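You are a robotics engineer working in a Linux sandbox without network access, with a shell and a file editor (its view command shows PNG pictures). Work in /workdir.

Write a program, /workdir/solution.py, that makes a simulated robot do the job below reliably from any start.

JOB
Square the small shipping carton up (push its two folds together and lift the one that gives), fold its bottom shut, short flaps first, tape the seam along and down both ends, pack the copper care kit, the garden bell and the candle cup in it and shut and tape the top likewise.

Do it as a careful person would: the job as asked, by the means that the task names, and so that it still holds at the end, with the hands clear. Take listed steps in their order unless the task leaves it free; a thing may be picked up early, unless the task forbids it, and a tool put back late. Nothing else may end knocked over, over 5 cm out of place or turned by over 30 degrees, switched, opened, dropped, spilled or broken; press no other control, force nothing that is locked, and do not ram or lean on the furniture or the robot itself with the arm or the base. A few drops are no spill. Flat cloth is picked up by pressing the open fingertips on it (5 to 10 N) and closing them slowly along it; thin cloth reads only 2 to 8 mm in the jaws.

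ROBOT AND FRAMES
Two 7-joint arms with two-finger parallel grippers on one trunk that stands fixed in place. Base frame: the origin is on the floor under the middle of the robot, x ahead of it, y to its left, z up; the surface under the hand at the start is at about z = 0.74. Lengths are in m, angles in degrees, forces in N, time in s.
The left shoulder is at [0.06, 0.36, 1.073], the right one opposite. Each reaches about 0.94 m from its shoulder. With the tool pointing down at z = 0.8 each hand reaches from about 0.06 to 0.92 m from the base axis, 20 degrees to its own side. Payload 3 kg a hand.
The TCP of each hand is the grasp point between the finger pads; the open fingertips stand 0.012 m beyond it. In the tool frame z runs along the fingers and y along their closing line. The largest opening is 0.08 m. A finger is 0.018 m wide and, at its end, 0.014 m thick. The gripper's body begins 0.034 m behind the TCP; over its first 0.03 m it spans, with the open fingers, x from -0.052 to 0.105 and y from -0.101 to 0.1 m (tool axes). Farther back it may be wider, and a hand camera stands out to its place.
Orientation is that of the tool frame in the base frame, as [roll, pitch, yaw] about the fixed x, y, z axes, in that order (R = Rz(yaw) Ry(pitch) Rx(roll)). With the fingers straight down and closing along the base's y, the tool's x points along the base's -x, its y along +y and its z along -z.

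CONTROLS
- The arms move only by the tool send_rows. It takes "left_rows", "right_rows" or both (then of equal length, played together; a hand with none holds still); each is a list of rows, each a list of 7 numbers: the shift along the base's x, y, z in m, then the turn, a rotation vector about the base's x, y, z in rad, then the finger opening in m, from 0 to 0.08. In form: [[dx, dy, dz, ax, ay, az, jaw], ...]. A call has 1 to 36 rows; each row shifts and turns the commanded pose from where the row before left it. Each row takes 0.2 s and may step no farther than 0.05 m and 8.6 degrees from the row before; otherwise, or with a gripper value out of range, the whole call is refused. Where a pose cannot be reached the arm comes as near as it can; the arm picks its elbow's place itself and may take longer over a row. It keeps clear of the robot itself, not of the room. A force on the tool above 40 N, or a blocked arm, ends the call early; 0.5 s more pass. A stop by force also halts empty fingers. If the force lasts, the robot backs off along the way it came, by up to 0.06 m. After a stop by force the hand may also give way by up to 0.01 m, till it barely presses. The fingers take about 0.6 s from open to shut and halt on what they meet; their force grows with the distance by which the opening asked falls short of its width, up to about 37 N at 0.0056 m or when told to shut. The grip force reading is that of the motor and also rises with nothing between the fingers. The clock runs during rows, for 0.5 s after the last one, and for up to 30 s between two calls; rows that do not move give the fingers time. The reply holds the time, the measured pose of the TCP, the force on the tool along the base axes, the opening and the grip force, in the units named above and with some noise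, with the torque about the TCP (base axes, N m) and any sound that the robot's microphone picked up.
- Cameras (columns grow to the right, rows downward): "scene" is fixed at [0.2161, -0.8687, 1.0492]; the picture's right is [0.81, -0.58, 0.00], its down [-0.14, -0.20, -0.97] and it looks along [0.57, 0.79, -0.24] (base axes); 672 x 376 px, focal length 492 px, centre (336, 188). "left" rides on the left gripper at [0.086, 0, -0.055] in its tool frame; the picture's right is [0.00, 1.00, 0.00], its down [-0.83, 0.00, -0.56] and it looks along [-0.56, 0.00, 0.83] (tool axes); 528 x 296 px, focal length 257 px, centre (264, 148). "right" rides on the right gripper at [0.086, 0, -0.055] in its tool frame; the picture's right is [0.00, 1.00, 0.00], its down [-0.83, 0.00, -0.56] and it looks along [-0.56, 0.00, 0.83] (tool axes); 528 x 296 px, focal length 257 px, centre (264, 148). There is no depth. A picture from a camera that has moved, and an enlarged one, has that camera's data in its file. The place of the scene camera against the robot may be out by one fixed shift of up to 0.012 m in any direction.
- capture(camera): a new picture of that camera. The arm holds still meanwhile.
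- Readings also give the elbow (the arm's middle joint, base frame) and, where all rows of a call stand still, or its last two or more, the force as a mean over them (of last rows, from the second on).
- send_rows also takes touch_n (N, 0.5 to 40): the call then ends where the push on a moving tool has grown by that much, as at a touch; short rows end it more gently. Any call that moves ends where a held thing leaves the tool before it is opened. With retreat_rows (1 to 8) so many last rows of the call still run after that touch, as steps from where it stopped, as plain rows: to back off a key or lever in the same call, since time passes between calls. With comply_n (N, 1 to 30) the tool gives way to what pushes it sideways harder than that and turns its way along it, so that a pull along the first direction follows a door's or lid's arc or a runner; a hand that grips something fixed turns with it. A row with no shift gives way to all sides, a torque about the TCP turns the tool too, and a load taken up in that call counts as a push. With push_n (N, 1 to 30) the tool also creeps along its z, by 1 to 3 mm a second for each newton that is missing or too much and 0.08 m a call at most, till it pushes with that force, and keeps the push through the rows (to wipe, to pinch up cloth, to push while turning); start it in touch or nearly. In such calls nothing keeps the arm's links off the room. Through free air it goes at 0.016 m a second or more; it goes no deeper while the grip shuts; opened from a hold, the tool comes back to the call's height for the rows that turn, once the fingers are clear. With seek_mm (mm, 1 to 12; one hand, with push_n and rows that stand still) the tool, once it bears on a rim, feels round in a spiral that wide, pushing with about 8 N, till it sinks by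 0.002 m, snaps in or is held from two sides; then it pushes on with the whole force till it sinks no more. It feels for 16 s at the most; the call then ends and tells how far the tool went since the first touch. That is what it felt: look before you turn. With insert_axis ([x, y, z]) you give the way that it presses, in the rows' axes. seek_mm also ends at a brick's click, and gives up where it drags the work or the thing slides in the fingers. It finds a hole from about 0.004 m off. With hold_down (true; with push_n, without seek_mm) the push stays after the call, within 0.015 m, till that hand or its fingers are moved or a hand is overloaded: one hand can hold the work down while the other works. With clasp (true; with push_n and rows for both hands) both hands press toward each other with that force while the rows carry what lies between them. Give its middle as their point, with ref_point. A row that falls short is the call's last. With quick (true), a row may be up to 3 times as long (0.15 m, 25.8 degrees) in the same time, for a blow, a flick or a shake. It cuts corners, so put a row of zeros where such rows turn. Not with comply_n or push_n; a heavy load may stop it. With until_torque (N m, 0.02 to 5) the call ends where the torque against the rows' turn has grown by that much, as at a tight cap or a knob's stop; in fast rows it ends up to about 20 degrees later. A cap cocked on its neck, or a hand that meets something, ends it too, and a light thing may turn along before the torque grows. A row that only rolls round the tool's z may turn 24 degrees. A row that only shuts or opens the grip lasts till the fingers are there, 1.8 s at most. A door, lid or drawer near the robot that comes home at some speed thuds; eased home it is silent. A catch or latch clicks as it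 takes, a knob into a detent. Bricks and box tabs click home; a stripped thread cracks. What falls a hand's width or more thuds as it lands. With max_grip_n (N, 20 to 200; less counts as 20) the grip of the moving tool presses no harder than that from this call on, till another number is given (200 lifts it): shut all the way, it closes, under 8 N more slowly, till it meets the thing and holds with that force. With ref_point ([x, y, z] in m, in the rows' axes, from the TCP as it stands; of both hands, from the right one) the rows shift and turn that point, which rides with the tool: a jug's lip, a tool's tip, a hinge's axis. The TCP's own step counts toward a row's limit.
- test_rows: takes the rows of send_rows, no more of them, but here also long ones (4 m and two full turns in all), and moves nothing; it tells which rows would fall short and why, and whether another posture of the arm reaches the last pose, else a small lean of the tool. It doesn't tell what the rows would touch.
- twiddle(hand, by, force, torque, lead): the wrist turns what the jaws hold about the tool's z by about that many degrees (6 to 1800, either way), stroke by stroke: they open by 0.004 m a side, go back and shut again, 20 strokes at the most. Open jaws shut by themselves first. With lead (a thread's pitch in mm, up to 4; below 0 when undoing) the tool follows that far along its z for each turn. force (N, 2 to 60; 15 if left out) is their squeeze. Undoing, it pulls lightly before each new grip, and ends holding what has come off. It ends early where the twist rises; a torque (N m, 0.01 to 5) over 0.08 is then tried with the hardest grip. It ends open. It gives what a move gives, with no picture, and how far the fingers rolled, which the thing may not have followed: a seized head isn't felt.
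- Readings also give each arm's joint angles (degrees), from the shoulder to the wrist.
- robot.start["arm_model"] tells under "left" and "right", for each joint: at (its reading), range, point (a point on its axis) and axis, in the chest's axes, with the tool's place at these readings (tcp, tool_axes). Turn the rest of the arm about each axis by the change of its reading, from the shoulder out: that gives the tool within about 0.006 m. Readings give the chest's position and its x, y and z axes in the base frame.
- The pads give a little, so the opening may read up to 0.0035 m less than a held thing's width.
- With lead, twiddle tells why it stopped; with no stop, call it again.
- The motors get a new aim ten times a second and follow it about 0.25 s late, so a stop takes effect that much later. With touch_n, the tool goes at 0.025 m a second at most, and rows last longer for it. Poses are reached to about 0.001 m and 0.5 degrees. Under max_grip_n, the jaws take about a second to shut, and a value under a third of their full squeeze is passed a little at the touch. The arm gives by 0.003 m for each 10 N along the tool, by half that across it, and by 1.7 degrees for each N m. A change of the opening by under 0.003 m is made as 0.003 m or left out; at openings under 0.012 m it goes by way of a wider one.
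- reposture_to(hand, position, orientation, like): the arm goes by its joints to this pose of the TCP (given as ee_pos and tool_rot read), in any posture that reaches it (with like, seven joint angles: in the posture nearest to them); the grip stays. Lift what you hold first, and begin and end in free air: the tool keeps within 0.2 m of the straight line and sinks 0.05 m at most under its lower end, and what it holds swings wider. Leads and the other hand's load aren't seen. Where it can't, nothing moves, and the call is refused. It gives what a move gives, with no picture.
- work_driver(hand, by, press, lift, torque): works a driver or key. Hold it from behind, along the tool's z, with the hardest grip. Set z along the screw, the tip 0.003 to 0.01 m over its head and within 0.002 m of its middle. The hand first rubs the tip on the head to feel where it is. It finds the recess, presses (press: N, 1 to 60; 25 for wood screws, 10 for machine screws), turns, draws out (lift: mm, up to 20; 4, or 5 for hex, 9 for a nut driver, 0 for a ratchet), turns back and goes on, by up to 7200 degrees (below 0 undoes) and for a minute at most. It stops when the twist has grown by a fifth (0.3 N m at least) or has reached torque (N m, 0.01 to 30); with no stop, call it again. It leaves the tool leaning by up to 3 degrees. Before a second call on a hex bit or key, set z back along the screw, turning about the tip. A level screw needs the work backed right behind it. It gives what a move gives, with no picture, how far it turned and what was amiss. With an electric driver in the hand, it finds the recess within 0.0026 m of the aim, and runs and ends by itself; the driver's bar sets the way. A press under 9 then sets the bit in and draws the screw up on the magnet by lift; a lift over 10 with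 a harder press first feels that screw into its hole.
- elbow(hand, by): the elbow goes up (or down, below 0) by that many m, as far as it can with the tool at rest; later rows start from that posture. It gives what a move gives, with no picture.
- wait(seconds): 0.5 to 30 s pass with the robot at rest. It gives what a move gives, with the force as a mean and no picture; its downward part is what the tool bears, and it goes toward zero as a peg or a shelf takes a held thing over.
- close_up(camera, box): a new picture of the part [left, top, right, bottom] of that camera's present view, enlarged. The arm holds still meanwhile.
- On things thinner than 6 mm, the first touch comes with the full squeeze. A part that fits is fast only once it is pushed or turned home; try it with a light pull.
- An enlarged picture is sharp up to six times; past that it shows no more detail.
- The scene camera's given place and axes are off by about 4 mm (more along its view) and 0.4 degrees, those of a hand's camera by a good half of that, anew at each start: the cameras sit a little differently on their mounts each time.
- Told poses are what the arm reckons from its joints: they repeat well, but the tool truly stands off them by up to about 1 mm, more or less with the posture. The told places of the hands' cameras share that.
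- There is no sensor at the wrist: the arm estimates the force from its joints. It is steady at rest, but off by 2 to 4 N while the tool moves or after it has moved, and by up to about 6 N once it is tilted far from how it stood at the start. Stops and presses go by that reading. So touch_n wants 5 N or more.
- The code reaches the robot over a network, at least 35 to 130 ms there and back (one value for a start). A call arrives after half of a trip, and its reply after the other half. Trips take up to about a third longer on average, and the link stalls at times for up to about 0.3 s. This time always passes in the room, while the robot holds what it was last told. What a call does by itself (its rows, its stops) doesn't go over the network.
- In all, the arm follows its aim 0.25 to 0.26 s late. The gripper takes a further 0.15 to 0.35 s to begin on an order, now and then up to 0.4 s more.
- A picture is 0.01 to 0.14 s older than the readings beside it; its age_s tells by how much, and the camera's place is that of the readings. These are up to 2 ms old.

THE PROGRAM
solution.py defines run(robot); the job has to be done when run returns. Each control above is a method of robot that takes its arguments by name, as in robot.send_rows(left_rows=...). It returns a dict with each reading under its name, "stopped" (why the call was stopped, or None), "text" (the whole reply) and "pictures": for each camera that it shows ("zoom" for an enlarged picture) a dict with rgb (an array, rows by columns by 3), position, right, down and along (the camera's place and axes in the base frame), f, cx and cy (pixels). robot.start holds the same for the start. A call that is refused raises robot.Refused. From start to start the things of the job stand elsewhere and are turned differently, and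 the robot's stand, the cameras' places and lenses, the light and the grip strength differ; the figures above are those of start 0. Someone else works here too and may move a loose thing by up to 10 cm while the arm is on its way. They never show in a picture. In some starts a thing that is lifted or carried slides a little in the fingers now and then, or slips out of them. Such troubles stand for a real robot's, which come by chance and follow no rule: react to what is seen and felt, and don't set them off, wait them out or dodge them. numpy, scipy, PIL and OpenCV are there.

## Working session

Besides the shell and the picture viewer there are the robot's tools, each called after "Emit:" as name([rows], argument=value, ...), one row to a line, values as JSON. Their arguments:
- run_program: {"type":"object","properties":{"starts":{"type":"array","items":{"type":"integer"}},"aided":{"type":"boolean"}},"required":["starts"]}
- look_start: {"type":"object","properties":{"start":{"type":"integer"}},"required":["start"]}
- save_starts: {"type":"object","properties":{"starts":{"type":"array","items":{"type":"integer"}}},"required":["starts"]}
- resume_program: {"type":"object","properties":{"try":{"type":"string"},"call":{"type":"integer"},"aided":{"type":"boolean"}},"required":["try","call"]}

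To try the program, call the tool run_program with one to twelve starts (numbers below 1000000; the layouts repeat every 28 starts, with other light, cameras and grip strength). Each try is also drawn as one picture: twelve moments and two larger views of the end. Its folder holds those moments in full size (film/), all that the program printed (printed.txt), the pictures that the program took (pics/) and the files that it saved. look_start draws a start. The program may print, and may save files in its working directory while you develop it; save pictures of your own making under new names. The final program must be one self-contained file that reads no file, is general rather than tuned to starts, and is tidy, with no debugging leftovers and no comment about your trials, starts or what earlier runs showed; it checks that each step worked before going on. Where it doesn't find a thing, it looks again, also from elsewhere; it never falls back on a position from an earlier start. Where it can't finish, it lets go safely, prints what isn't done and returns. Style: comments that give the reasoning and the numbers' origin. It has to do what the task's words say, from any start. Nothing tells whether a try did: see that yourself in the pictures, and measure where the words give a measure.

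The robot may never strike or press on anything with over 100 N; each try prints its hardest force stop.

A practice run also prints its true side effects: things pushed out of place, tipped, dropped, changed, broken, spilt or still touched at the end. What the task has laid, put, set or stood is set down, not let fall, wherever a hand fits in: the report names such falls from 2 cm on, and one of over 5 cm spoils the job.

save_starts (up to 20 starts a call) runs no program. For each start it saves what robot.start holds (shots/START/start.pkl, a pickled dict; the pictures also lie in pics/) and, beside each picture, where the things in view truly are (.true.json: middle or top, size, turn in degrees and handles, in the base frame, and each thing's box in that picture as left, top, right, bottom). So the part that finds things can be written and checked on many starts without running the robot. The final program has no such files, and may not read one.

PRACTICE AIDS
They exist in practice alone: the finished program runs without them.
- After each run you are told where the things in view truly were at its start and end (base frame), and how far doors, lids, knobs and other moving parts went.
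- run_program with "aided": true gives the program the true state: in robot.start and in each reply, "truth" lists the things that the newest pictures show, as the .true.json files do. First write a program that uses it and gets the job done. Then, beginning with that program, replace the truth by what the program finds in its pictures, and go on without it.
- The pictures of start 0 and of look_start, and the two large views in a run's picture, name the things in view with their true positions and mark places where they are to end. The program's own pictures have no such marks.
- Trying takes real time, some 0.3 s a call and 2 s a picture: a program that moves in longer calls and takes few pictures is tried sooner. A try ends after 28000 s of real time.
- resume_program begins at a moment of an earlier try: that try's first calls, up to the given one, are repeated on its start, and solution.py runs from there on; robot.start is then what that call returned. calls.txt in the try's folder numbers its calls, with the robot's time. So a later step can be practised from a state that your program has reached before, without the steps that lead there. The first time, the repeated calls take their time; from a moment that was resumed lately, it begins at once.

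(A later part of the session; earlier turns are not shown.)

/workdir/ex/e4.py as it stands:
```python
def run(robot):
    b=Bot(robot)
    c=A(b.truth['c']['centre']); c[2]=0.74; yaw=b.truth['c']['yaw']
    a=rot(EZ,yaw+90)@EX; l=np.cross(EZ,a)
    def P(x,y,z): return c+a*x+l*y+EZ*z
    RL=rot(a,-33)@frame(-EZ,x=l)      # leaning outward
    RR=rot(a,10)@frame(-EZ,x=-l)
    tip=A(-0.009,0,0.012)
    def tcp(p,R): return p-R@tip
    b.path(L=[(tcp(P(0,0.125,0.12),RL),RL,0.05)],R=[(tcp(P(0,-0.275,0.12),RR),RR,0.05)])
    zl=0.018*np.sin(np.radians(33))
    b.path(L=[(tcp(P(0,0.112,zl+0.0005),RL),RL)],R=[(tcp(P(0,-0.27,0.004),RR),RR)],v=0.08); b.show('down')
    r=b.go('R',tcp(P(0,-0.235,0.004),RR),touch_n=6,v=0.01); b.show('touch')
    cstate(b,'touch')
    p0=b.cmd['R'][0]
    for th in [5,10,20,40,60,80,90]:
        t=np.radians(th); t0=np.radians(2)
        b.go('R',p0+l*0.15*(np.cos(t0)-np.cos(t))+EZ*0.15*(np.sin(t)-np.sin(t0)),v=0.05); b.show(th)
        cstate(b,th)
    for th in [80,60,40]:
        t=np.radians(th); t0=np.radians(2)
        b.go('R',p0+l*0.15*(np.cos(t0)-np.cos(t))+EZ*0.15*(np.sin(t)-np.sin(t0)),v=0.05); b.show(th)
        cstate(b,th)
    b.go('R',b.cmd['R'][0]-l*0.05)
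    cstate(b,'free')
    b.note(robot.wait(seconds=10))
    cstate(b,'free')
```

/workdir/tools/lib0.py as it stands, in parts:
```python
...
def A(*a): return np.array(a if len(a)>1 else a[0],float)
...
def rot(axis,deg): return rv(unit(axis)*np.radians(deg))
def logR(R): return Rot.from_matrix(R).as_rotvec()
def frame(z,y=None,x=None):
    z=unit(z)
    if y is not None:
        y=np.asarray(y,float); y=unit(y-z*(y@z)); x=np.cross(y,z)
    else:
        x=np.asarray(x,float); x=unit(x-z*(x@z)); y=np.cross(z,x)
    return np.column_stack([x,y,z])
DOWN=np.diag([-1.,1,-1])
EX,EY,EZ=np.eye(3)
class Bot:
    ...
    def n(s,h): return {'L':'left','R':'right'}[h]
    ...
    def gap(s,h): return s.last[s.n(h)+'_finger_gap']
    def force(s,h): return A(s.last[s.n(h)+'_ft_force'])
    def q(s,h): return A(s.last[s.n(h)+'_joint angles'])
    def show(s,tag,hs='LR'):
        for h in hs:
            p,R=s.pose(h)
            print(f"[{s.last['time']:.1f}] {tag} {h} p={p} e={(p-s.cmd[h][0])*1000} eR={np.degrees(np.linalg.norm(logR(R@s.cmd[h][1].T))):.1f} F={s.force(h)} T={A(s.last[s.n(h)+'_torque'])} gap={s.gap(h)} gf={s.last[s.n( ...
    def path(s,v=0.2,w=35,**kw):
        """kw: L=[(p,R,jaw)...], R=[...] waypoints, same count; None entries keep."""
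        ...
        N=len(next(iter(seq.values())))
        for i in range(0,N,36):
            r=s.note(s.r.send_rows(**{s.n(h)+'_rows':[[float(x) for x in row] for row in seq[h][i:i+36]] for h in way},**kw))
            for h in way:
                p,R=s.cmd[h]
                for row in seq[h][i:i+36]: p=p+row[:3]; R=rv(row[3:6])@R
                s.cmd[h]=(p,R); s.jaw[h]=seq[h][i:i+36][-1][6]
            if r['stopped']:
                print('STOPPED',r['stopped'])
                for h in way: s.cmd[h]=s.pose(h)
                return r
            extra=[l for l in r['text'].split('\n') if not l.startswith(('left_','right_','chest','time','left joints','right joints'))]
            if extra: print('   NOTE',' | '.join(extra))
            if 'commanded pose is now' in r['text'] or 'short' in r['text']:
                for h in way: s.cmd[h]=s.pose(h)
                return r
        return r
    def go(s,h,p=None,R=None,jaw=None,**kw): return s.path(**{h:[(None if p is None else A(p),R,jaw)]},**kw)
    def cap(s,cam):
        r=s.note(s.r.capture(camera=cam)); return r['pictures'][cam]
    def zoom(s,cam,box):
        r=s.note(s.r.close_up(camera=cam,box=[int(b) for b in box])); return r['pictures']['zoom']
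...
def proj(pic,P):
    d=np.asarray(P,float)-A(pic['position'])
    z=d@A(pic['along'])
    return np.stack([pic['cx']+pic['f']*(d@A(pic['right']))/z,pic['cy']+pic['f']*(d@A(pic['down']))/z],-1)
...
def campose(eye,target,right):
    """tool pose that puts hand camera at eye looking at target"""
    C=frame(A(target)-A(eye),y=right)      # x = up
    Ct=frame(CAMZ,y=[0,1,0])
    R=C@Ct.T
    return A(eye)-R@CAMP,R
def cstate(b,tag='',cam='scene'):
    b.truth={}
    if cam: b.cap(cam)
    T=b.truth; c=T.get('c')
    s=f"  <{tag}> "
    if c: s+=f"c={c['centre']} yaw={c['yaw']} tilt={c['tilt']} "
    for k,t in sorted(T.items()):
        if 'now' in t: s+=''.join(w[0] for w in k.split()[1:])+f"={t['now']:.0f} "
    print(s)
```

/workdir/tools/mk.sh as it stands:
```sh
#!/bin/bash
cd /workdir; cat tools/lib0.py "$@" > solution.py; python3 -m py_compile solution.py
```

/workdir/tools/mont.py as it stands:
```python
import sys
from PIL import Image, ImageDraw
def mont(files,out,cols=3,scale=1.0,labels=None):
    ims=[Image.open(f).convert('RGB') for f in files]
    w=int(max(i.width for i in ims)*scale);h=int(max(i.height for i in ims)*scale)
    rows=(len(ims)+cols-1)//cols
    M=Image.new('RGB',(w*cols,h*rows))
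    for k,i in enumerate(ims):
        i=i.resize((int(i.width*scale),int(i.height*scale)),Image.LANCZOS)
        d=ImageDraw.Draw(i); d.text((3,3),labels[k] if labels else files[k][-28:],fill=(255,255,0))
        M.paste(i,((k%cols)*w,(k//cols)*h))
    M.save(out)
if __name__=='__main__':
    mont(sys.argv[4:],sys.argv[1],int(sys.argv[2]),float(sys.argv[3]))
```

View /workdir/v/a.png

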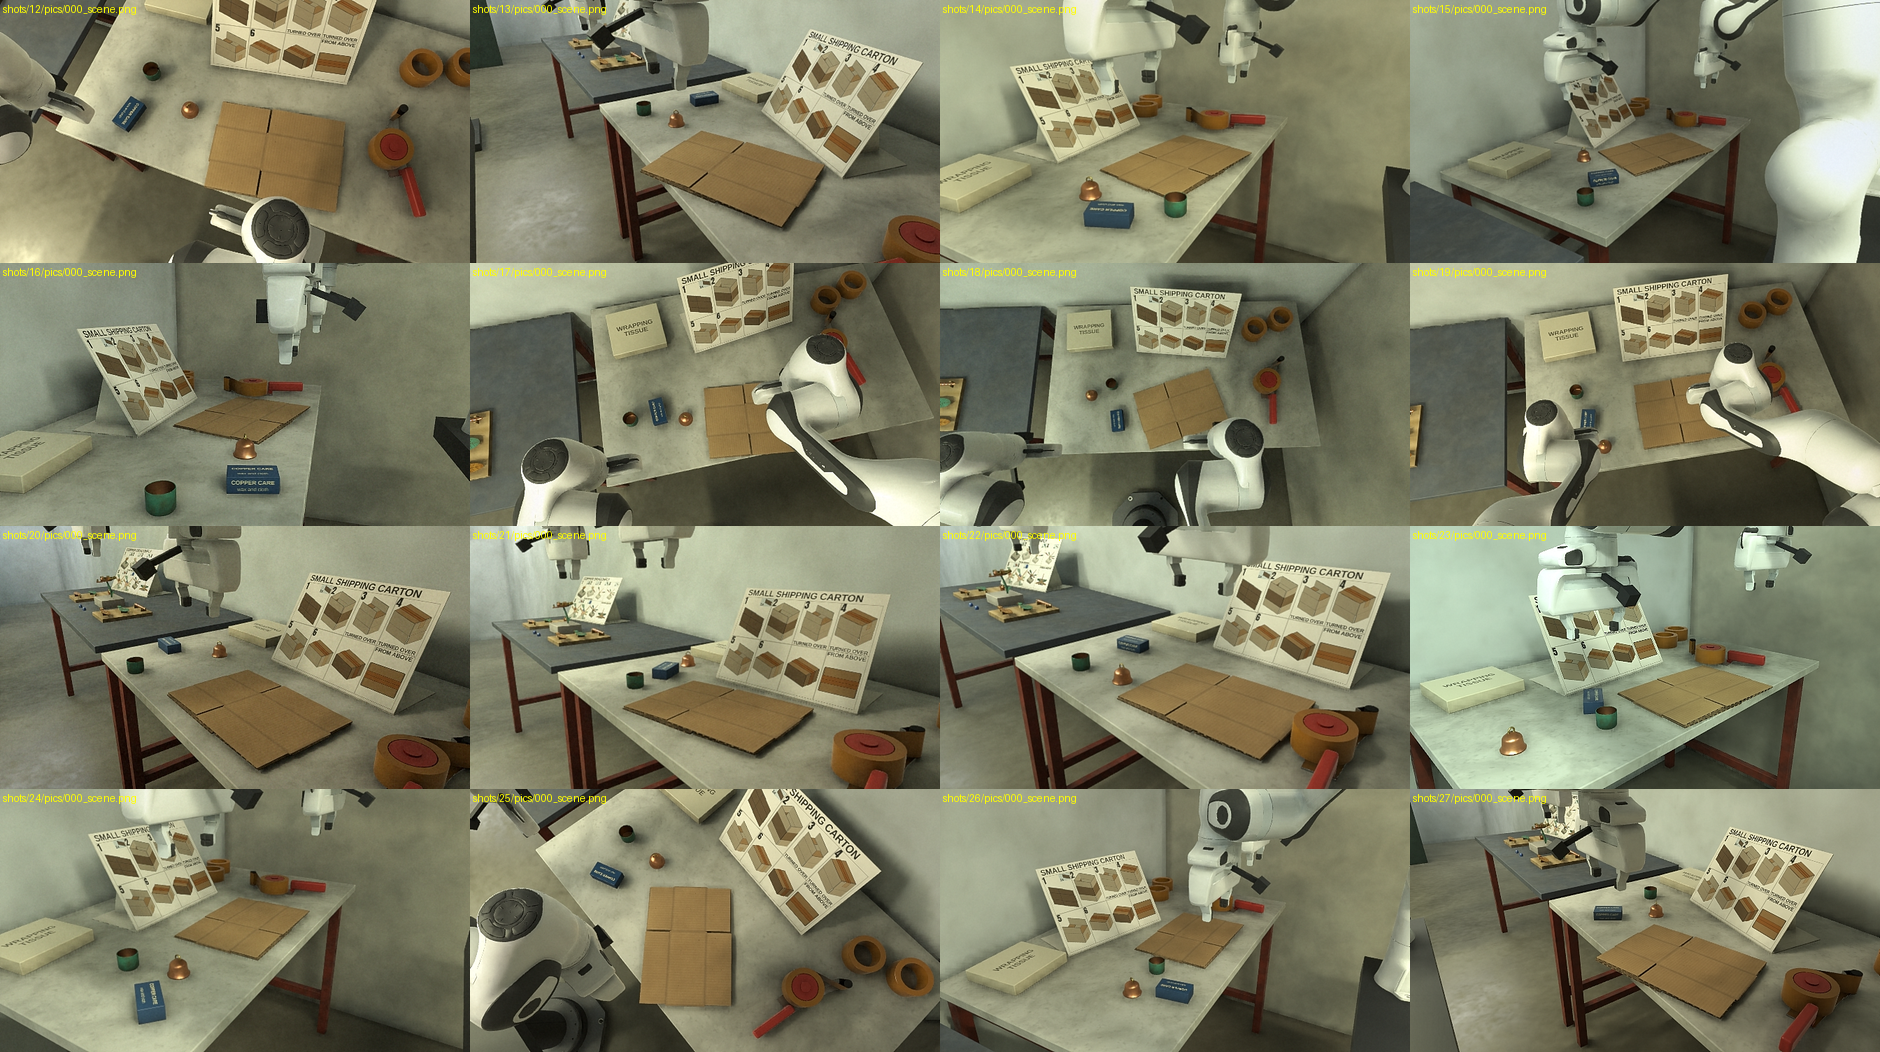

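```bash
cd /workdir; cut -c1-150 runs/009_start19/printed.txt | head -20
```

```text
[6.4] down L p=[0.6907 0.052  0.7561] e=[0.7    0.9163 0.6342] eR=0.2 F=[-0.1 -1.3 -1. ] T=[-0.11  0.03  0.27] gap=0.0499 gf=0.2 q=[ -0.5  54.9  26.3 
[6.4] down R p=[ 0.6901 -0.3565  0.7549] e=[ 0.1    -0.553   0.6451] eR=0.0 F=[3.4 1.6 1.1] T=[-0.01  0.22  0.05] gap=0.0499 gf=0.1 q=[-13.8  43.8  13
STOPPED stopped in row 15 (right hand): the force on the tool changed by as much as was asked; the commanded pose now lies on the row's line, as far a
[10.0] touch L p=[0.6909 0.0537 0.7572] e=[0.9    2.6163 1.7342] eR=0.2 F=[ 0.  -0.3  0.2] T=[-0.11 -0.14  0.31] gap=0.0499 gf=0.0 q=[ -0.7  54.8  26.
[10.0] touch R p=[ 0.6899 -0.3324  0.755 ] e=[0. 0. 0.] eR=0.0 F=[2.1 1.  0.7] T=[-0.07  0.23  0.13] gap=0.0499 gf=0.0 q=[-11.9  43.8  13.3 106.5   1.
  <touch> c=[0.691, -0.062, 0.742] yaw=-90.0 tilt=0 bbf=0 btf=0 bw=178 fbf=0 ftf=0 lbf=0 ltf=0 lw=2 
[11.6] 5 L p=[0.691  0.0536 0.7571] e=[1.     2.5163 1.6342] eR=0.2 F=[-0.3 -0.8  0.7] T=[-0.1  -0.14  0.31] gap=0.0499 gf=0.0 q=[ -0.7  54.8  26.3  9
[11.6] 5 R p=[ 0.6897 -0.3325  0.7625] e=[-0.2    -0.5794 -0.3384] eR=0.0 F=[ 2.3  0.1 -0.3] T=[0.05 0.41 0.11] gap=0.0499 gf=0.0 q=[-12.   42.8  13.4
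  <5> c=[0.691, -0.062, 0.742] yaw=-90.0 tilt=0 bbf=0 btf=0 bw=178 fbf=0 ftf=0 lbf=0 ltf=0 lw=2 
[12.7] 10 L p=[0.691  0.0537 0.7571] e=[1.     2.6163 1.6342] eR=0.2 F=[ 0.  -0.9  0.7] T=[-0.09 -0.14  0.3 ] gap=0.0499 gf=0.2 q=[ -0.7  54.8  26.3  
[12.7] 10 R p=[ 0.6898 -0.3316  0.7753] e=[-0.1    -1.3875 -0.5123] eR=0.0 F=[1.  2.6 0.1] T=[-0.17  0.2   0.  ] gap=0.0499 gf=0.1 q=[-12.2  41.2  13.
  <10> c=[0.691, -0.062, 0.742] yaw=-90.0 tilt=0 bbf=0 btf=0 bw=178 fbf=0 ftf=0 lbf=0 ltf=0 lw=2 
[13.9] 20 L p=[0.691  0.0537 0.757 ] e=[1.     2.6163 1.5342] eR=0.2 F=[ 0.1 -0.8  0.2] T=[-0.1  -0.14  0.3 ] gap=0.0499 gf=0.1 q=[ -0.7  54.8  26.3  
[13.9] 20 R p=[ 0.6896 -0.3248  0.8   ] e=[-0.3    -1.3547 -1.0681] eR=0.0 F=[2.5 0.4 0.9] T=[ 0.02  0.28 -0.15] gap=0.0499 gf=0.1 q=[-12.1  38.1  14.
  <20> c=[0.691, -0.062, 0.742] yaw=-90.0 tilt=0 bbf=0 btf=0 bw=178 fbf=0 ftf=0 lbf=0 ltf=0 lw=2 
[15.8] 40 L p=[0.691  0.0537 0.757 ] e=[1.     2.6163 1.5342] eR=0.1 F=[-0.1 -1.   0.1] T=[-0.11 -0.13  0.33] gap=0.0499 gf=0.0 q=[ -0.7  54.8  26.3  
[15.8] 40 R p=[ 0.6901 -0.2982  0.8454] e=[ 0.2    -0.802  -0.7832] eR=0.0 F=[ 2.  -0.9 -0.4] T=[0.17 0.2  0.05] gap=0.0499 gf=0.0 q=[-10.8  33.1  15.
  <40> c=[0.691, -0.062, 0.742] yaw=-90.0 tilt=0 bbf=0 btf=0 bw=178 fbf=0 ftf=0 lbf=0 ltf=0 lw=2 
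[17.6] 60 L p=[0.691  0.0536 0.757 ] e=[1.     2.5163 1.5342] eR=0.1 F=[-0.2 -1.   0.1] T=[-0.04 -0.11  0.34] gap=0.0499 gf=0.6 q=[ -0.7  54.8  26.3  
[17.6] 60 R p=[ 0.6901 -0.2589  0.879 ] e=[ 0.2    -1.4086 -0.6689] eR=0.0 F=[2.4 0.7 3. ] T=[-0.13  0.13 -0.13] gap=0.0499 gf=0.1 q=[ -8.1  30.   16.
```

```bash
cd /workdir; python3 - <<'E'
s=open('tools/lib0.py').read()
i=s.index("            print(f\"[{s.last['time']:.1f}] {tag}"); j=s.index("\n",i)
s=s[:i]+'''            f=lambda v,n=1:'('+' '.join(f'{x:.{n}f}' for x in v)+')'
            print(f"[{s.last['time']:.0f}] {tag} {h} p={f(p,4)} e={f((p-s.cmd[h][0])*1000)} eR={np.degrees(np.linalg.norm(logR(R@s.cmd[h][1].T))):.1f} F={f(s.force(h))} T={f(s.last[s.n(h)+'_torque'],2)} g={s.gap(h)}"+(f" q={f(s.q(h),0)}" if q else ''))'''+s[j:]
s=s.replace("def show(s,tag,hs='LR'):","def show(s,tag,hs='LR',q=False):")
s=s.replace("print('STOPPED',r['stopped'])","print('STOPPED',r['stopped'][:90])")
open('tools/lib0.py','w').write(s)
s=open('ex/e4.py').read()
s=s.replace("""    p0=b.cmd['R'][0]
""","""    for k in range(3):
        b.go('R',b.cmd['R'][0]+l*0.002); b.show('push'); cstate(b,'push')
    p0=b.cmd['R'][0]
""").replace("b.show(th)","b.show(th,'R')").replace("P(0,0.112,zl","P(0,0.105,zl+0.0*")
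s=s.replace("P(0,0.105,zl+0.0*+0.0005)","P(0,0.106,zl+0.0005)")
open('ex/e4.py','w').write(s)
E
tools/mk.sh ex/e4.py
```

```text
(no output)
```

Emit:
run_program(starts=[20], aided=true)

```text
start 20: the program ran to its end; ended at 41 s after 34 calls; force stops 1, the hardest at 40 N; side effects: none; picture: runs/010_start20/film.png
truly, at the start (base frame, m): small shipping carton middle [0.69, -0.075, 0.742], turned -90.0 degrees; copper care kit middle [0.715, 0.345, 0.756], turned 86.0 degrees; small shipping carton inside top [0.64, -0.075, 0.818], turned -90.0 degrees; garden bell middle [0.826, 0.197, 0.765], turned -48.0 degrees; candle cup middle [0.55, 0.226, 0.759], turned -122.0 degrees; small shipping carton back bottom flap middle [0.596, -0.225, 0.751], turned to 0.0 degrees (shut 90.0, open 0.0); small shipping carton right bottom flap middle [0.6, -0.26, 0.744], turned to -0.0 degrees (shut 90.0, open 0.0); small shipping carton front bottom flap middle [0.596, -0.075, 0.742], turned to 0.0 degrees (shut 90.0, open 0.0); small shipping carton back wall middle [0.69, -0.225, 0.751], turned to 178.0 degrees (shut 90.0, open 0.0); small shipping carton left bottom flap middle [0.6, -0.04, 0.748], turned to 0.0 degrees (shut 90.0, open 0.0); small shipping carton right wall middle [0.69, -0.26, 0.744], turned to 2.0 degrees (shut 90.0, open 0.0); small shipping carton left wall middle [0.69, -0.04, 0.748], turned to 2.0 degrees (shut 90.0, open 0.0); small shipping carton back top flap middle [0.784, -0.225, 0.751], turned to 0.0 degrees (shut 90.0, open 0.0); small shipping carton right top flap middle [0.78, -0.26, 0.744], turned to -0.0 degrees (shut 90.0, open 0.0); small shipping carton front top flap middle [0.784, -0.075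, 0.742], turned to 0.0 degrees (shut 90.0, open 0.0); small shipping carton left top flap middle [0.78, -0.04, 0.748], turned to 0.0 degrees (shut 90.0, open 0.0)
truly, at the end (base frame, m): small shipping carton middle [0.694, -0.038, 0.742], turned -90.0 degrees; copper care kit middle [0.715, 0.345, 0.756], turned 86.0 degrees; small shipping carton inside top [0.645, -0.038, 0.819], turned -90.0 degrees; garden bell middle [0.826, 0.197, 0.765], turned -48.0 degrees; candle cup middle [0.55, 0.226, 0.759], turned -122.0 degrees; small shipping carton left wall middle [0.694, -0.003, 0.748], turned to 2.0 degrees (shut 90.0, open 0.0); small shipping carton left top flap middle [0.784, -0.003, 0.748], turned to 0.1 degrees (shut 90.0, open 0.0); small shipping carton left bottom flap middle [0.604, -0.003, 0.748], turned to 0.1 degrees (shut 90.0, open 0.0); small shipping carton front top flap middle [0.788, -0.038, 0.742], turned to -0.0 degrees (shut 90.0, open 0.0); small shipping carton front bottom flap middle [0.6, -0.038, 0.742], turned to -0.0 degrees (shut 90.0, open 0.0); small shipping carton right wall middle [0.694, -0.223, 0.744], turned to 2.0 degrees (shut 90.0, open 0.0); red tape gun middle [0.724, -0.506, 0.769], turned 10.0 degrees; small shipping carton right bottom flap middle [0.605, -0.223, 0.744], turned to -0.0 degrees (shut 90.0, open 0.0); small shipping carton right top flap middle [0.784, -0.223, 0.744], turned to -0.0 degrees (shut 90.0, open 0.0); small shipping carton back wall middle [0.694, -0.188, 0.751], turned to 178.0 degrees (shut 90.0, open 0.0); small shipping carton back bottom flap middle [0.601, -0.188, 0.751], turned to 0.4 degrees (shut 90.0, open 0.0)
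truly, parts that move: small shipping carton back bottom flap turns from 90 (shut) to 0 (open) degrees: 0 at the start, 0 to 0.4 on the way, 0.4 at the end; small shipping carton right bottom flap turns from 90 (shut) to 0 (open) degrees: -0 at the start, -0 to -0 on the way, -0 at the end; small shipping carton front bottom flap turns from 90 (shut) to 0 (open) degrees: 0 at the start, 0 to 0 on the way, -0 at the end; small shipping carton back wall turns from 90 (shut) to 0 (open) degrees: 178 at the start, 178 to 178 on the way, 178 at the end; small shipping carton left bottom flap turns from 90 (shut) to 0 (open) degrees: 0 at the start, 0 to 0.1 on the way, 0.1 at the end; small shipping carton right wall turns from 90 (shut) to 0 (open) degrees: 2 at the start, 2 to 2 on the way, 2 at the end; small shipping carton left wall turns from 90 (shut) to 0 (open) degrees: 2 at the start, 2 to 2 on the way, 2 at the end; small shipping carton back top flap turns from 90 (shut) to 0 (open) degrees: 0 at the start, 0 to 0.4 on the way, 0.4 at the end
=[0.69, -0.066, 0.748] yaw=-90.0 tilt=3 bbf=0 btf=0 bw=178 fbf=0 ftf=0 lbf=0 ltf=0 lw=2 rbf=-0 rw=2 
[16] 20 R p=(0.6903 -0.3310 0.8012) e=(-0.1 -5.6 1.0) eR=0.4 F=(-0.4 -9.1 0.0) T=(-0.04 -0.10 -0.21) g=0.05
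  <20> c=[0.691, -0.063, 0.756] yaw=-90.0 tilt=7 bbf=0 btf=0 bw=178 fbf=0 ftf=0 lbf=0 ltf=0 lw=2 rbf=-0 rtf=-0 rw=2 
[18] 40 R p=(0.6915 -0.3123 0.8487) e=(1.1 -12.9 3.4) eR=0.6 F=(0.1 -22.6 5.3) T=(-0.16 -0.09 -0.11) g=0.05
  <40> c=[0.692, -0.052, 0.77] yaw=-90.0 tilt=15 bbf=0 btf=0 bw=178 fbf=0 ftf=0 lbf=0 ltf=0 lw=2 rbf=-0 rtf=-0 rw=2 
STOPPED stopped in row 6 (right hand): the force on the tool passed its limit at 40 N (the reading
[20] 60 R p=(0.6936 -0.2826 0.8822) e=(0.0 0.0 0.0) eR=0.0 F=(-0.5 1.5 0.9) T=(-0.28 -0.14 -0.35) g=0.05
  <60> c=[0.694, -0.038, 0.742] yaw=-90.0 tilt=0 bbf=0 btf=0 bw=178 fbf=-0 ftf=-0 lbf=0 ltf=0 lw=2 rbf=-0 rtf=-0 rw=2 
   NOTE stops so far: 1, the hardest at 40 N
[22] 80 R p=(0.6903 -0.2126 0.8971) e=(-0.1 -2.1 0.5) eR=0.2 F=(-0.1 -0.6 0.0) T=(0.09 0.04 -0.21) g=0.05
  <80> c=[0.694, -0.038, 0.742] yaw=-90.0 tilt=0 bbf=0 btf=0 bw=178 fbf=-0 ftf=-0 lbf=0 ltf=0 lw=2 rbf=-0 rtf=-0 rw=2 
   NOTE stops so far: 1, the hardest at 40 N
[24] 90 R p=(0.6903 -0.1861 0.8999) e=(-0.1 -1.6 1.0) eR=0.2 F=(0.5 -0.7 0.4) T=(-0.15 -0.07 -0.28) g=0.05
  <90> c=[0.694, -0.038, 0.742] yaw=-90.0 tilt=0 bbf=0 btf=0 bw=178 fbf=-0 ftf=-0 lbf=0 ltf=0 lw=2 rbf=-0 rtf=-0 rw=2 
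   NOTE stops so far: 1, the hardest at 40 N
[25] 80 R p=(0.6897 -0.2120 0.8973) e=(-0.7 -1.5 0.7) eR=0.2 F=(0.4 2.1 0.8) T=(-0.23 -0.06 -0.25) g=0.05
  <80> c=[0.694, -0.038, 0.742] yaw=-90.0 tilt=0 bbf=0 btf=0 bw=178 fbf=-0 ftf=-0 lbf=0 ltf=0 lw=2 rbf=-0 rtf=-0 rw=2 
   NOTE stops so far: 1, the hardest at 40 N
[27] 60 R p=(0.6904 -0.2611 0.8795) e=(0.0 -1.6 0.7) eR=0.2 F=(-0.1 1.4 2.2) T=(-0.40 -0.10 -0.20) g=0.05
  <60> c=[0.694, -0.038, 0.742] yaw=-90.0 tilt=0 bbf=0 btf=0 bw=178 fbf=-0 ftf=-0 lbf=0 ltf=0 lw=2 rbf=-0 rtf=-0 rw=2 
   NOTE stops so far: 1, the hardest at 40 N
[29] 40 R p=(0.6905 -0.3015 0.8453) e=(0.1 -2.1 0.0) eR=0.2 F=(-0.6 2.4 1.3) T=(-0.32 -0.16 -0.32) g=0.05
  <40> c=[0.694, -0.038, 0.742] yaw=-90.0 tilt=0 bbf=0 btf=0 bw=178 fbf=-0 ftf=-0 lbf=0 ltf=0 lw=2 rbf=-0 rtf=-0 rw=2 
   NOTE stops so far: 1, the hardest at 40 N
  <free> c=[0.694, -0.038, 0.742] yaw=-90.0 tilt=0 bbf=0 bw=178 fbf=-0 ftf=-0 lbf=0 ltf=0 lw=2 rbf=-0 rtf=-0 rw=2 
  <free> c=[0.694, -0.038, 0.742] yaw=-90.0 tilt=0 bbf=0 bw=178 fbf=-0 ftf=-0 lbf=0 ltf=0 lw=2 rbf=-0 rtf=-0 rw=2
```

```bash
cd /workdir; cut -c1-150 runs/010_start20/printed.txt | head -20
sed -i "s/if extra: print/extra=[l for l in extra if not l.startswith('stops so far')]\n            if extra: print/" tools/lib0.py
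cat > ex/e5.py <<'E'
def run(robot):
    b=Bot(robot)
    c=A(b.truth['c']['centre']); c[2]=0.74; yaw=b.truth['c']['yaw']
    a=rot(EZ,yaw+90)@EX; l=np.cross(EZ,a)
    def P(x,y,z): return c+a*x+l*y+EZ*z
    def look(h,eye,tg,right,z=6):
        p,R=campose(eye,tg,right)
        b.go(h,p,R)
        pic=b.cap(b.n(h))
        if z: b.zoom(b.n(h),[264-264/z,148-148/z,264+264/z,148+148/z])
    def look2(h,p,R,tgs,z=6):
        b.go(h,p,R); b.show('l',h)
        pic=b.cap(b.n(h))
        for tg in tgs:
            u=proj(pic,tg); print(u)
            u=np.clip(u,[264/z,148/z],[528-264/z,296-148/z])
            b.zoom(b.n(h),[u[0]-264/z,u[1]-148/z,u[0]+264/z,u[1]+148/z])
    R=rot(l,-45)@DOWN
    look2('L',P(-0.16,0.11,0.025),R,[P(-0.13,0.11,0.004),P(-0.055,0.11,0.004)])
    look2('L',P(-0.16,0.11,0.2),R,[])
    look2('R',P(-0.16,-0.26,0.025),R,[P(-0.13,-0.26,0.004),P(-0.055,-0.26,0.004)])
    look2('R',P(-0.16,-0.26,0.2),R,[])
    look('L',P(-0.055,0.11,0.14),P(-0.055,0.11,0),l)
    look('R',P(-0.055,-0.26,0.14),P(-0.055,-0.26,0),l)
    R=rot(a,-20)@frame(-EZ,x=l)
    look2('L',P(-0.03,0.11,0.045),R,[P(-0.055,0.11,0.004)])
    R=rot(a,20)@frame(-EZ,x=-l)
    look2('R',P(-0.03,-0.26,0.045),R,[P(-0.055,-0.26,0.004)])
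E
tools/mk.sh ex/e5.py
```

```text
[7] down L p=(0.6906 0.0454 0.7561) e=(0.6 0.3 0.6) eR=0.1 F=(-0.3 2.4 0.8) T=(-0.33 0.07 0.19) g=0.05
[7] down R p=(0.6896 -0.3556 0.7539) e=(-0.4 0.3 -0.4) eR=0.2 F=(0.1 1.2 1.0) T=(-0.24 -0.05 -0.05) g=0.05
STOPPED stopped in row 11 (right hand): the force on the tool changed by as much as was asked; the
[10] touch L p=(0.6910 0.0468 0.7572) e=(1.0 1.7 1.7) eR=0.1 F=(-0.3 3.7 1.5) T=(-0.41 0.00 0.09) g=0.05
[10] touch R p=(0.6904 -0.3404 0.7541) e=(0.0 0.0 0.0) eR=0.0 F=(0.8 0.1 0.7) T=(-0.08 -0.01 -0.14) g=0.05
  <touch> c=[0.69, -0.069, 0.742] yaw=-90.0 tilt=0 bbf=0 btf=0 bw=178 fbf=0 ftf=0 lbf=0 ltf=0 lw=2 rbf=-0 rw=2 
[11] push L p=(0.6911 0.0471 0.7572) e=(1.1 2.0 1.7) eR=0.1 F=(-0.3 4.2 1.8) T=(-0.38 0.02 0.05) g=0.05
[11] push R p=(0.6902 -0.3400 0.7541) e=(-0.2 -1.6 0.0) eR=0.1 F=(1.0 -2.0 0.5) T=(-0.08 0.01 -0.17) g=0.05
  <push> c=[0.69, -0.069, 0.742] yaw=-90.0 tilt=0 bbf=0 btf=0 bw=178 fbf=0 ftf=0 lbf=0 ltf=0 lw=2 rbf=-0 rw=2 
[12] push L p=(0.6912 0.0479 0.7576) e=(1.2 2.8 2.1) eR=0.1 F=(-0.7 5.8 2.4) T=(-0.37 0.05 0.02) g=0.05
[12] push R p=(0.6895 -0.3381 0.7541) e=(-0.9 -1.7 0.0) eR=0.2 F=(0.2 -4.3 0.6) T=(-0.08 -0.07 -0.34) g=0.05
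  <push> c=[0.69, -0.068, 0.742] yaw=-90.0 tilt=0 bbf=0 btf=0 bw=178 fbf=0 ftf=0 lbf=0 ltf=0 lw=2 rbf=-0 rw=2 
[13] push L p=(0.6914 0.0484 0.7580) e=(1.4 3.3 2.5) eR=0.1 F=(-0.4 6.3 3.3) T=(-0.22 0.05 0.02) g=0.05
[13] push R p=(0.6898 -0.3370 0.7543) e=(-0.6 -2.6 0.2) eR=0.2 F=(-0.1 -6.0 0.7) T=(-0.11 -0.10 -0.20) g=0.05
  <push> c=[0.69, -0.066, 0.742] yaw=-90.0 tilt=0 bbf=0 btf=0 bw=178 fbf=0 ftf=0 lbf=0 ltf=0 lw=2 rbf=-0 rw=2 
[14] 5 R p=(0.6905 -0.3367 0.7620) e=(0.1 -2.8 0.1) eR=0.2 F=(1.1 -4.0 -0.3) T=(0.05 0.01 -0.12) g=0.05
  <5> c=[0.69, -0.066, 0.744] yaw=-90.0 tilt=1 bbf=0 btf=0 bw=178 fbf=0 ftf=0 lbf=0 ltf=0 lw=2 rbf=-0 rw=2 
[15] 10 R p=(0.6901 -0.3354 0.7748) e=(-0.3 -3.2 -0.1) eR=0.3 F=(0.3 -5.3 -0.5) T=(-0.03 -0.09 -0.33) g=0.05
  <10> c=[0.69, -0.066, 0.748] yaw=-90.0 tilt=3 bbf=0 btf=0 bw=178 fbf=0 ftf=0 lbf=0 ltf=0 lw=2 rbf=-0 rw=2 
[16] 20 R p=(0.6903 -0.3310 0.8012) e=(-0.1 -5.6 1.0) eR=0.4 F=(-0.4 -9.1 0.0) T=(-0.04 -0.10 -0.21) g=0.05
```

Emit:
run_program(starts=[20], aided=true)

```text
start 20: the program ran to its end; ended at 27 s after 24 calls; force stops 0; side effects: none; picture: runs/011_start20/film.png
truly, at the start (base frame, m): small shipping carton middle [0.69, -0.075, 0.742], turned -90.0 degrees; copper care kit middle [0.715, 0.345, 0.756], turned 86.0 degrees; small shipping carton inside top [0.64, -0.075, 0.818], turned -90.0 degrees; garden bell middle [0.826, 0.197, 0.765], turned -48.0 degrees; candle cup middle [0.55, 0.226, 0.759], turned -122.0 degrees; small shipping carton back bottom flap middle [0.596, -0.225, 0.751], turned to 0.0 degrees (shut 90.0, open 0.0); small shipping carton right bottom flap middle [0.6, -0.26, 0.744], turned to -0.0 degrees (shut 90.0, open 0.0); small shipping carton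 front bottom flap middle [0.596, -0.075, 0.742], turned to 0.0 degrees (shut 90.0, open 0.0); small shipping carton back wall middle [0.69, -0.225, 0.751], turned to 178.0 degrees (shut 90.0, open 0.0); small shipping carton left bottom flap middle [0.6, -0.04, 0.748], turned to 0.0 degrees (shut 90.0, open 0.0); small shipping carton right wall middle [0.69, -0.26, 0.744], turned to 2.0 degrees (shut 90.0, open 0.0); small shipping carton left wall middle [0.69, -0.04, 0.748], turned to 2.0 degrees (shut 90.0, open 0.0); small shipping carton back top flap middle [0.784, -0.225, 0.751], turned to 0.0 degrees (shut 90.0, open 0.0); small shipping carton right top flap middle [0.78, -0.26, 0.744], turned to -0.0 degrees (shut 90.0, open 0.0); small shipping carton front top flap middle [0.784, -0.075, 0.742], turned to 0.0 degrees (shut 90.0, open 0.0); small shipping carton left top flap middle [0.78, -0.04, 0.748], turned to 0.0 degrees (shut 90.0, open 0.0)
truly, at the end (base frame, m): small shipping carton middle [0.69, -0.075, 0.742], turned -90.0 degrees; small shipping carton left wall middle [0.69, -0.04, 0.748], turned to 2.0 degrees (shut 90.0, open 0.0); small shipping carton right wall middle [0.69, -0.26, 0.744], turned to 2.0 degrees (shut 90.0, open 0.0); small shipping carton left bottom flap middle [0.6, -0.04, 0.748], turned to 0.0 degrees (shut 90.0, open 0.0); small shipping carton right bottom flap middle [0.6, -0.26, 0.744], turned to -0.0 degrees (shut 90.0, open 0.0); small shipping carton back wall middle [0.69, -0.225, 0.751], turned to 178.0 degrees (shut 90.0, open 0.0); small shipping carton back bottom flap middle [0.596, -0.225, 0.751], turned to 0.0 degrees (shut 90.0, open 0.0); small shipping carton front bottom flap middle [0.596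, -0.075, 0.742], turned to 0.0 degrees (shut 90.0, open 0.0); small shipping carton left top flap middle [0.78, -0.04, 0.748], turned to 0.0 degrees (shut 90.0, open 0.0); small shipping carton right top flap middle [0.78, -0.26, 0.744], turned to -0.0 degrees (shut 90.0, open 0.0); small shipping carton back top flap middle [0.784, -0.225, 0.751], turned to 0.0 degrees (shut 90.0, open 0.0); small shipping carton front top flap middle [0.784, -0.075, 0.742], turned to 0.0 degrees (shut 90.0, open 0.0); red tape gun middle [0.724, -0.506, 0.769], turned 10.0 degrees; carton leaflet middle [1.029, -0.15, 0.873], turned -90.0 degrees
truly, parts that move: small shipping carton back bottom flap turns from 90 (shut) to 0 (open) degrees: 0 at the start, 0 to 0 on the way, 0 at the end; small shipping carton right bottom flap turns from 90 (shut) to 0 (open) degrees: -0 at the start, -0 to -0 on the way, -0 at the end; small shipping carton front bottom flap turns from 90 (shut) to 0 (open) degrees: 0 at the start, 0 to 0 on the way, 0 at the end; small shipping carton back wall turns from 90 (shut) to 0 (open) degrees: 178 at the start, 178 to 178 on the way, 178 at the end; small shipping carton left bottom flap turns from 90 (shut) to 0 (open) degrees: 0 at the start, 0 to 0 on the way, 0 at the end; small shipping carton right wall turns from 90 (shut) to 0 (open) degrees: 2 at the start, 2 to 2 on the way, 2 at the end; small shipping carton left wall turns from 90 (shut) to 0 (open) degrees: 2 at the start, 2 to 2 on the way, 2 at the end; small shipping carton back top flap turns from 90 (shut) to 0 (open) degrees: 0 at the start, 0 to 0 on the way, 0 at the end
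[4] l L p=(0.5292 0.0347 0.7650) e=(-0.8 -0.3 0.0) eR=0.3 F=(-0.1 2.0 1.9) T=(0.07 0.24 -0.22) g=0.0799
[264.7847 199.4241]
[264.2014 198.4495]
[6] l L p=(0.5295 0.0351 0.9408) e=(-0.5 0.1 0.8) eR=0.3 F=(0.2 2.4 0.9) T=(0.02 0.18 -0.23) g=0.0799
[10] l R p=(0.5300 -0.3353 0.7652) e=(-0.0 -0.3 0.2) eR=0.2 F=(1.8 2.2 -1.3) T=(-0.33 0.09 -0.35) g=0.0799
[264.3032 197.8049]
[264.2304 197.2032]
[12] l R p=(0.5297 -0.3347 0.9395) e=(-0.3 0.3 -0.5) eR=0.1 F=(1.4 1.7 -2.1) T=(-0.13 -0.08 -0.38) g=0.0799
   NOTE left hand out of reach, approached as far as the arm can: row 12 (row 12: the arm is stretched; short by 0.005 m and 2.0 degrees)
[23] l L p=(0.6607 0.0348 0.7864) e=(0.7 -0.2 1.4) eR=0.4 F=(-1.2 2.3 -1.6) T=(-0.29 0.06 0.15) g=0.0799
[208.1007 162.4583]
[27] l R p=(0.6602 -0.3351 0.7849) e=(0.2 -0.1 -0.1) eR=0.4 F=(0.8 0.7 1.7) T=(-0.27 -0.05 -0.16) g=0.0799
[318.6386 162.5223]
```

```bash
cd /workdir; python3 tools/mont.py v/a.png 3 1.1 $(ls runs/011_start20/pics/*zoom.png)
```

```text
(no output)
```

View /workdir/v/a.png

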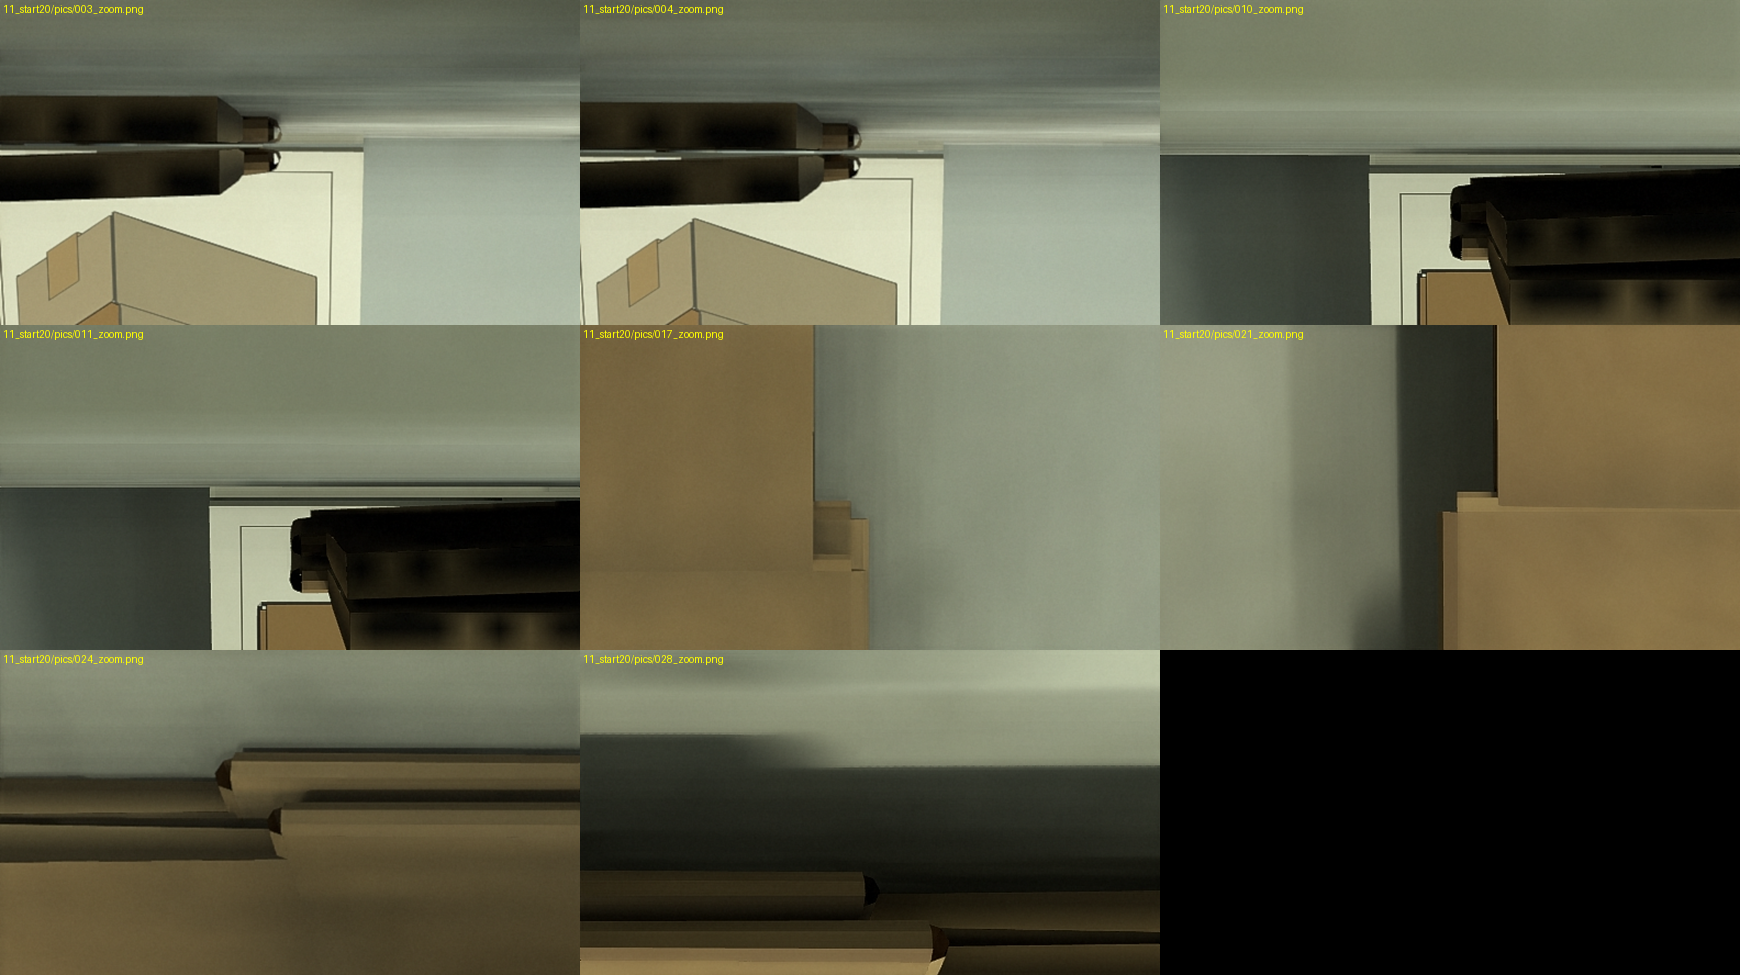

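```bash
cd /workdir; sed -i "s/{t\['now'\]:.0f} /{t['now']:.1f} /" tools/lib0.py; python3 - <<'E'
s=open('/workdir/tools/lib0.py').read()
s=s.replace("def cstate(b,tag='',cam='scene'):","def cstate(b,tag='',cam='scene',only=None):").replace("if 'now' in t: s+=","if 'now' in t and (only is None or only in k): s+=")
open('/workdir/tools/lib0.py','w').write(s)
E
cat > ex/e4.py <<'E'
def run(robot):
    b=Bot(robot)
    tip=A(-0.009,0,0.012)
    def tcp(p,R): return p-R@tip
    for ll,lr,zr in [(0,0,0.001),(5,-5,0.001),(5,5,0.0098)]:
        cstate(b,'begin',only='wall')
        c=A(b.truth['c']['centre']) if 'c' in b.truth else A(b.truth['c front bottom flap']['centre'])+[0.094,0,0]
        c[2]=0.74; yaw=-90
        a=rot(EZ,yaw+90)@EX; l=np.cross(EZ,a)
        def P(x,y,z): return c+a*x+l*y+EZ*z
        RL=rot(a,-ll)@frame(-EZ,x=l)      # leaning outward
        RR=rot(a,lr)@frame(-EZ,x=-l)
        b.path(L=[(tcp(P(0,0.125,0.08),RL),RL,0.05)],R=[(tcp(P(0,-0.275,0.08),RR),RR,0.05)])
        zl=0.018*np.sin(np.radians(ll))
        b.path(L=[(tcp(P(0,0.115,zl+0.0003),RL),RL)],R=[(tcp(P(0,-0.265,zr),RR),RR)],v=0.08)
        for k in range(1,5):
            b.path(L=[(b.cmd['L'][0]-l*(0.006 if k==1 else 0.002),)],R=[(b.cmd['R'][0]+l*(0.006 if k==1 else 0.002),)],v=0.02); b.show('push','R'); cstate(b,'push',only='wall')
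        for k in range(2):
            b.go('R',b.cmd['R'][0]+EZ*0.01); b.show('lift','R'); cstate(b,'lift',only='wall')
        b.go('R',b.cmd['R'][0]-EZ*0.02)
        b.path(L=[(b.cmd['L'][0]+l*0.015,),(b.cmd['L'][0]+l*0.015+EZ*0.08,)],R=[(b.cmd['R'][0]-l*0.015,),(b.cmd['R'][0]-l*0.015+EZ*0.08,)])
E
tools/mk.sh ex/e4.py
```

```text
(no output)
```

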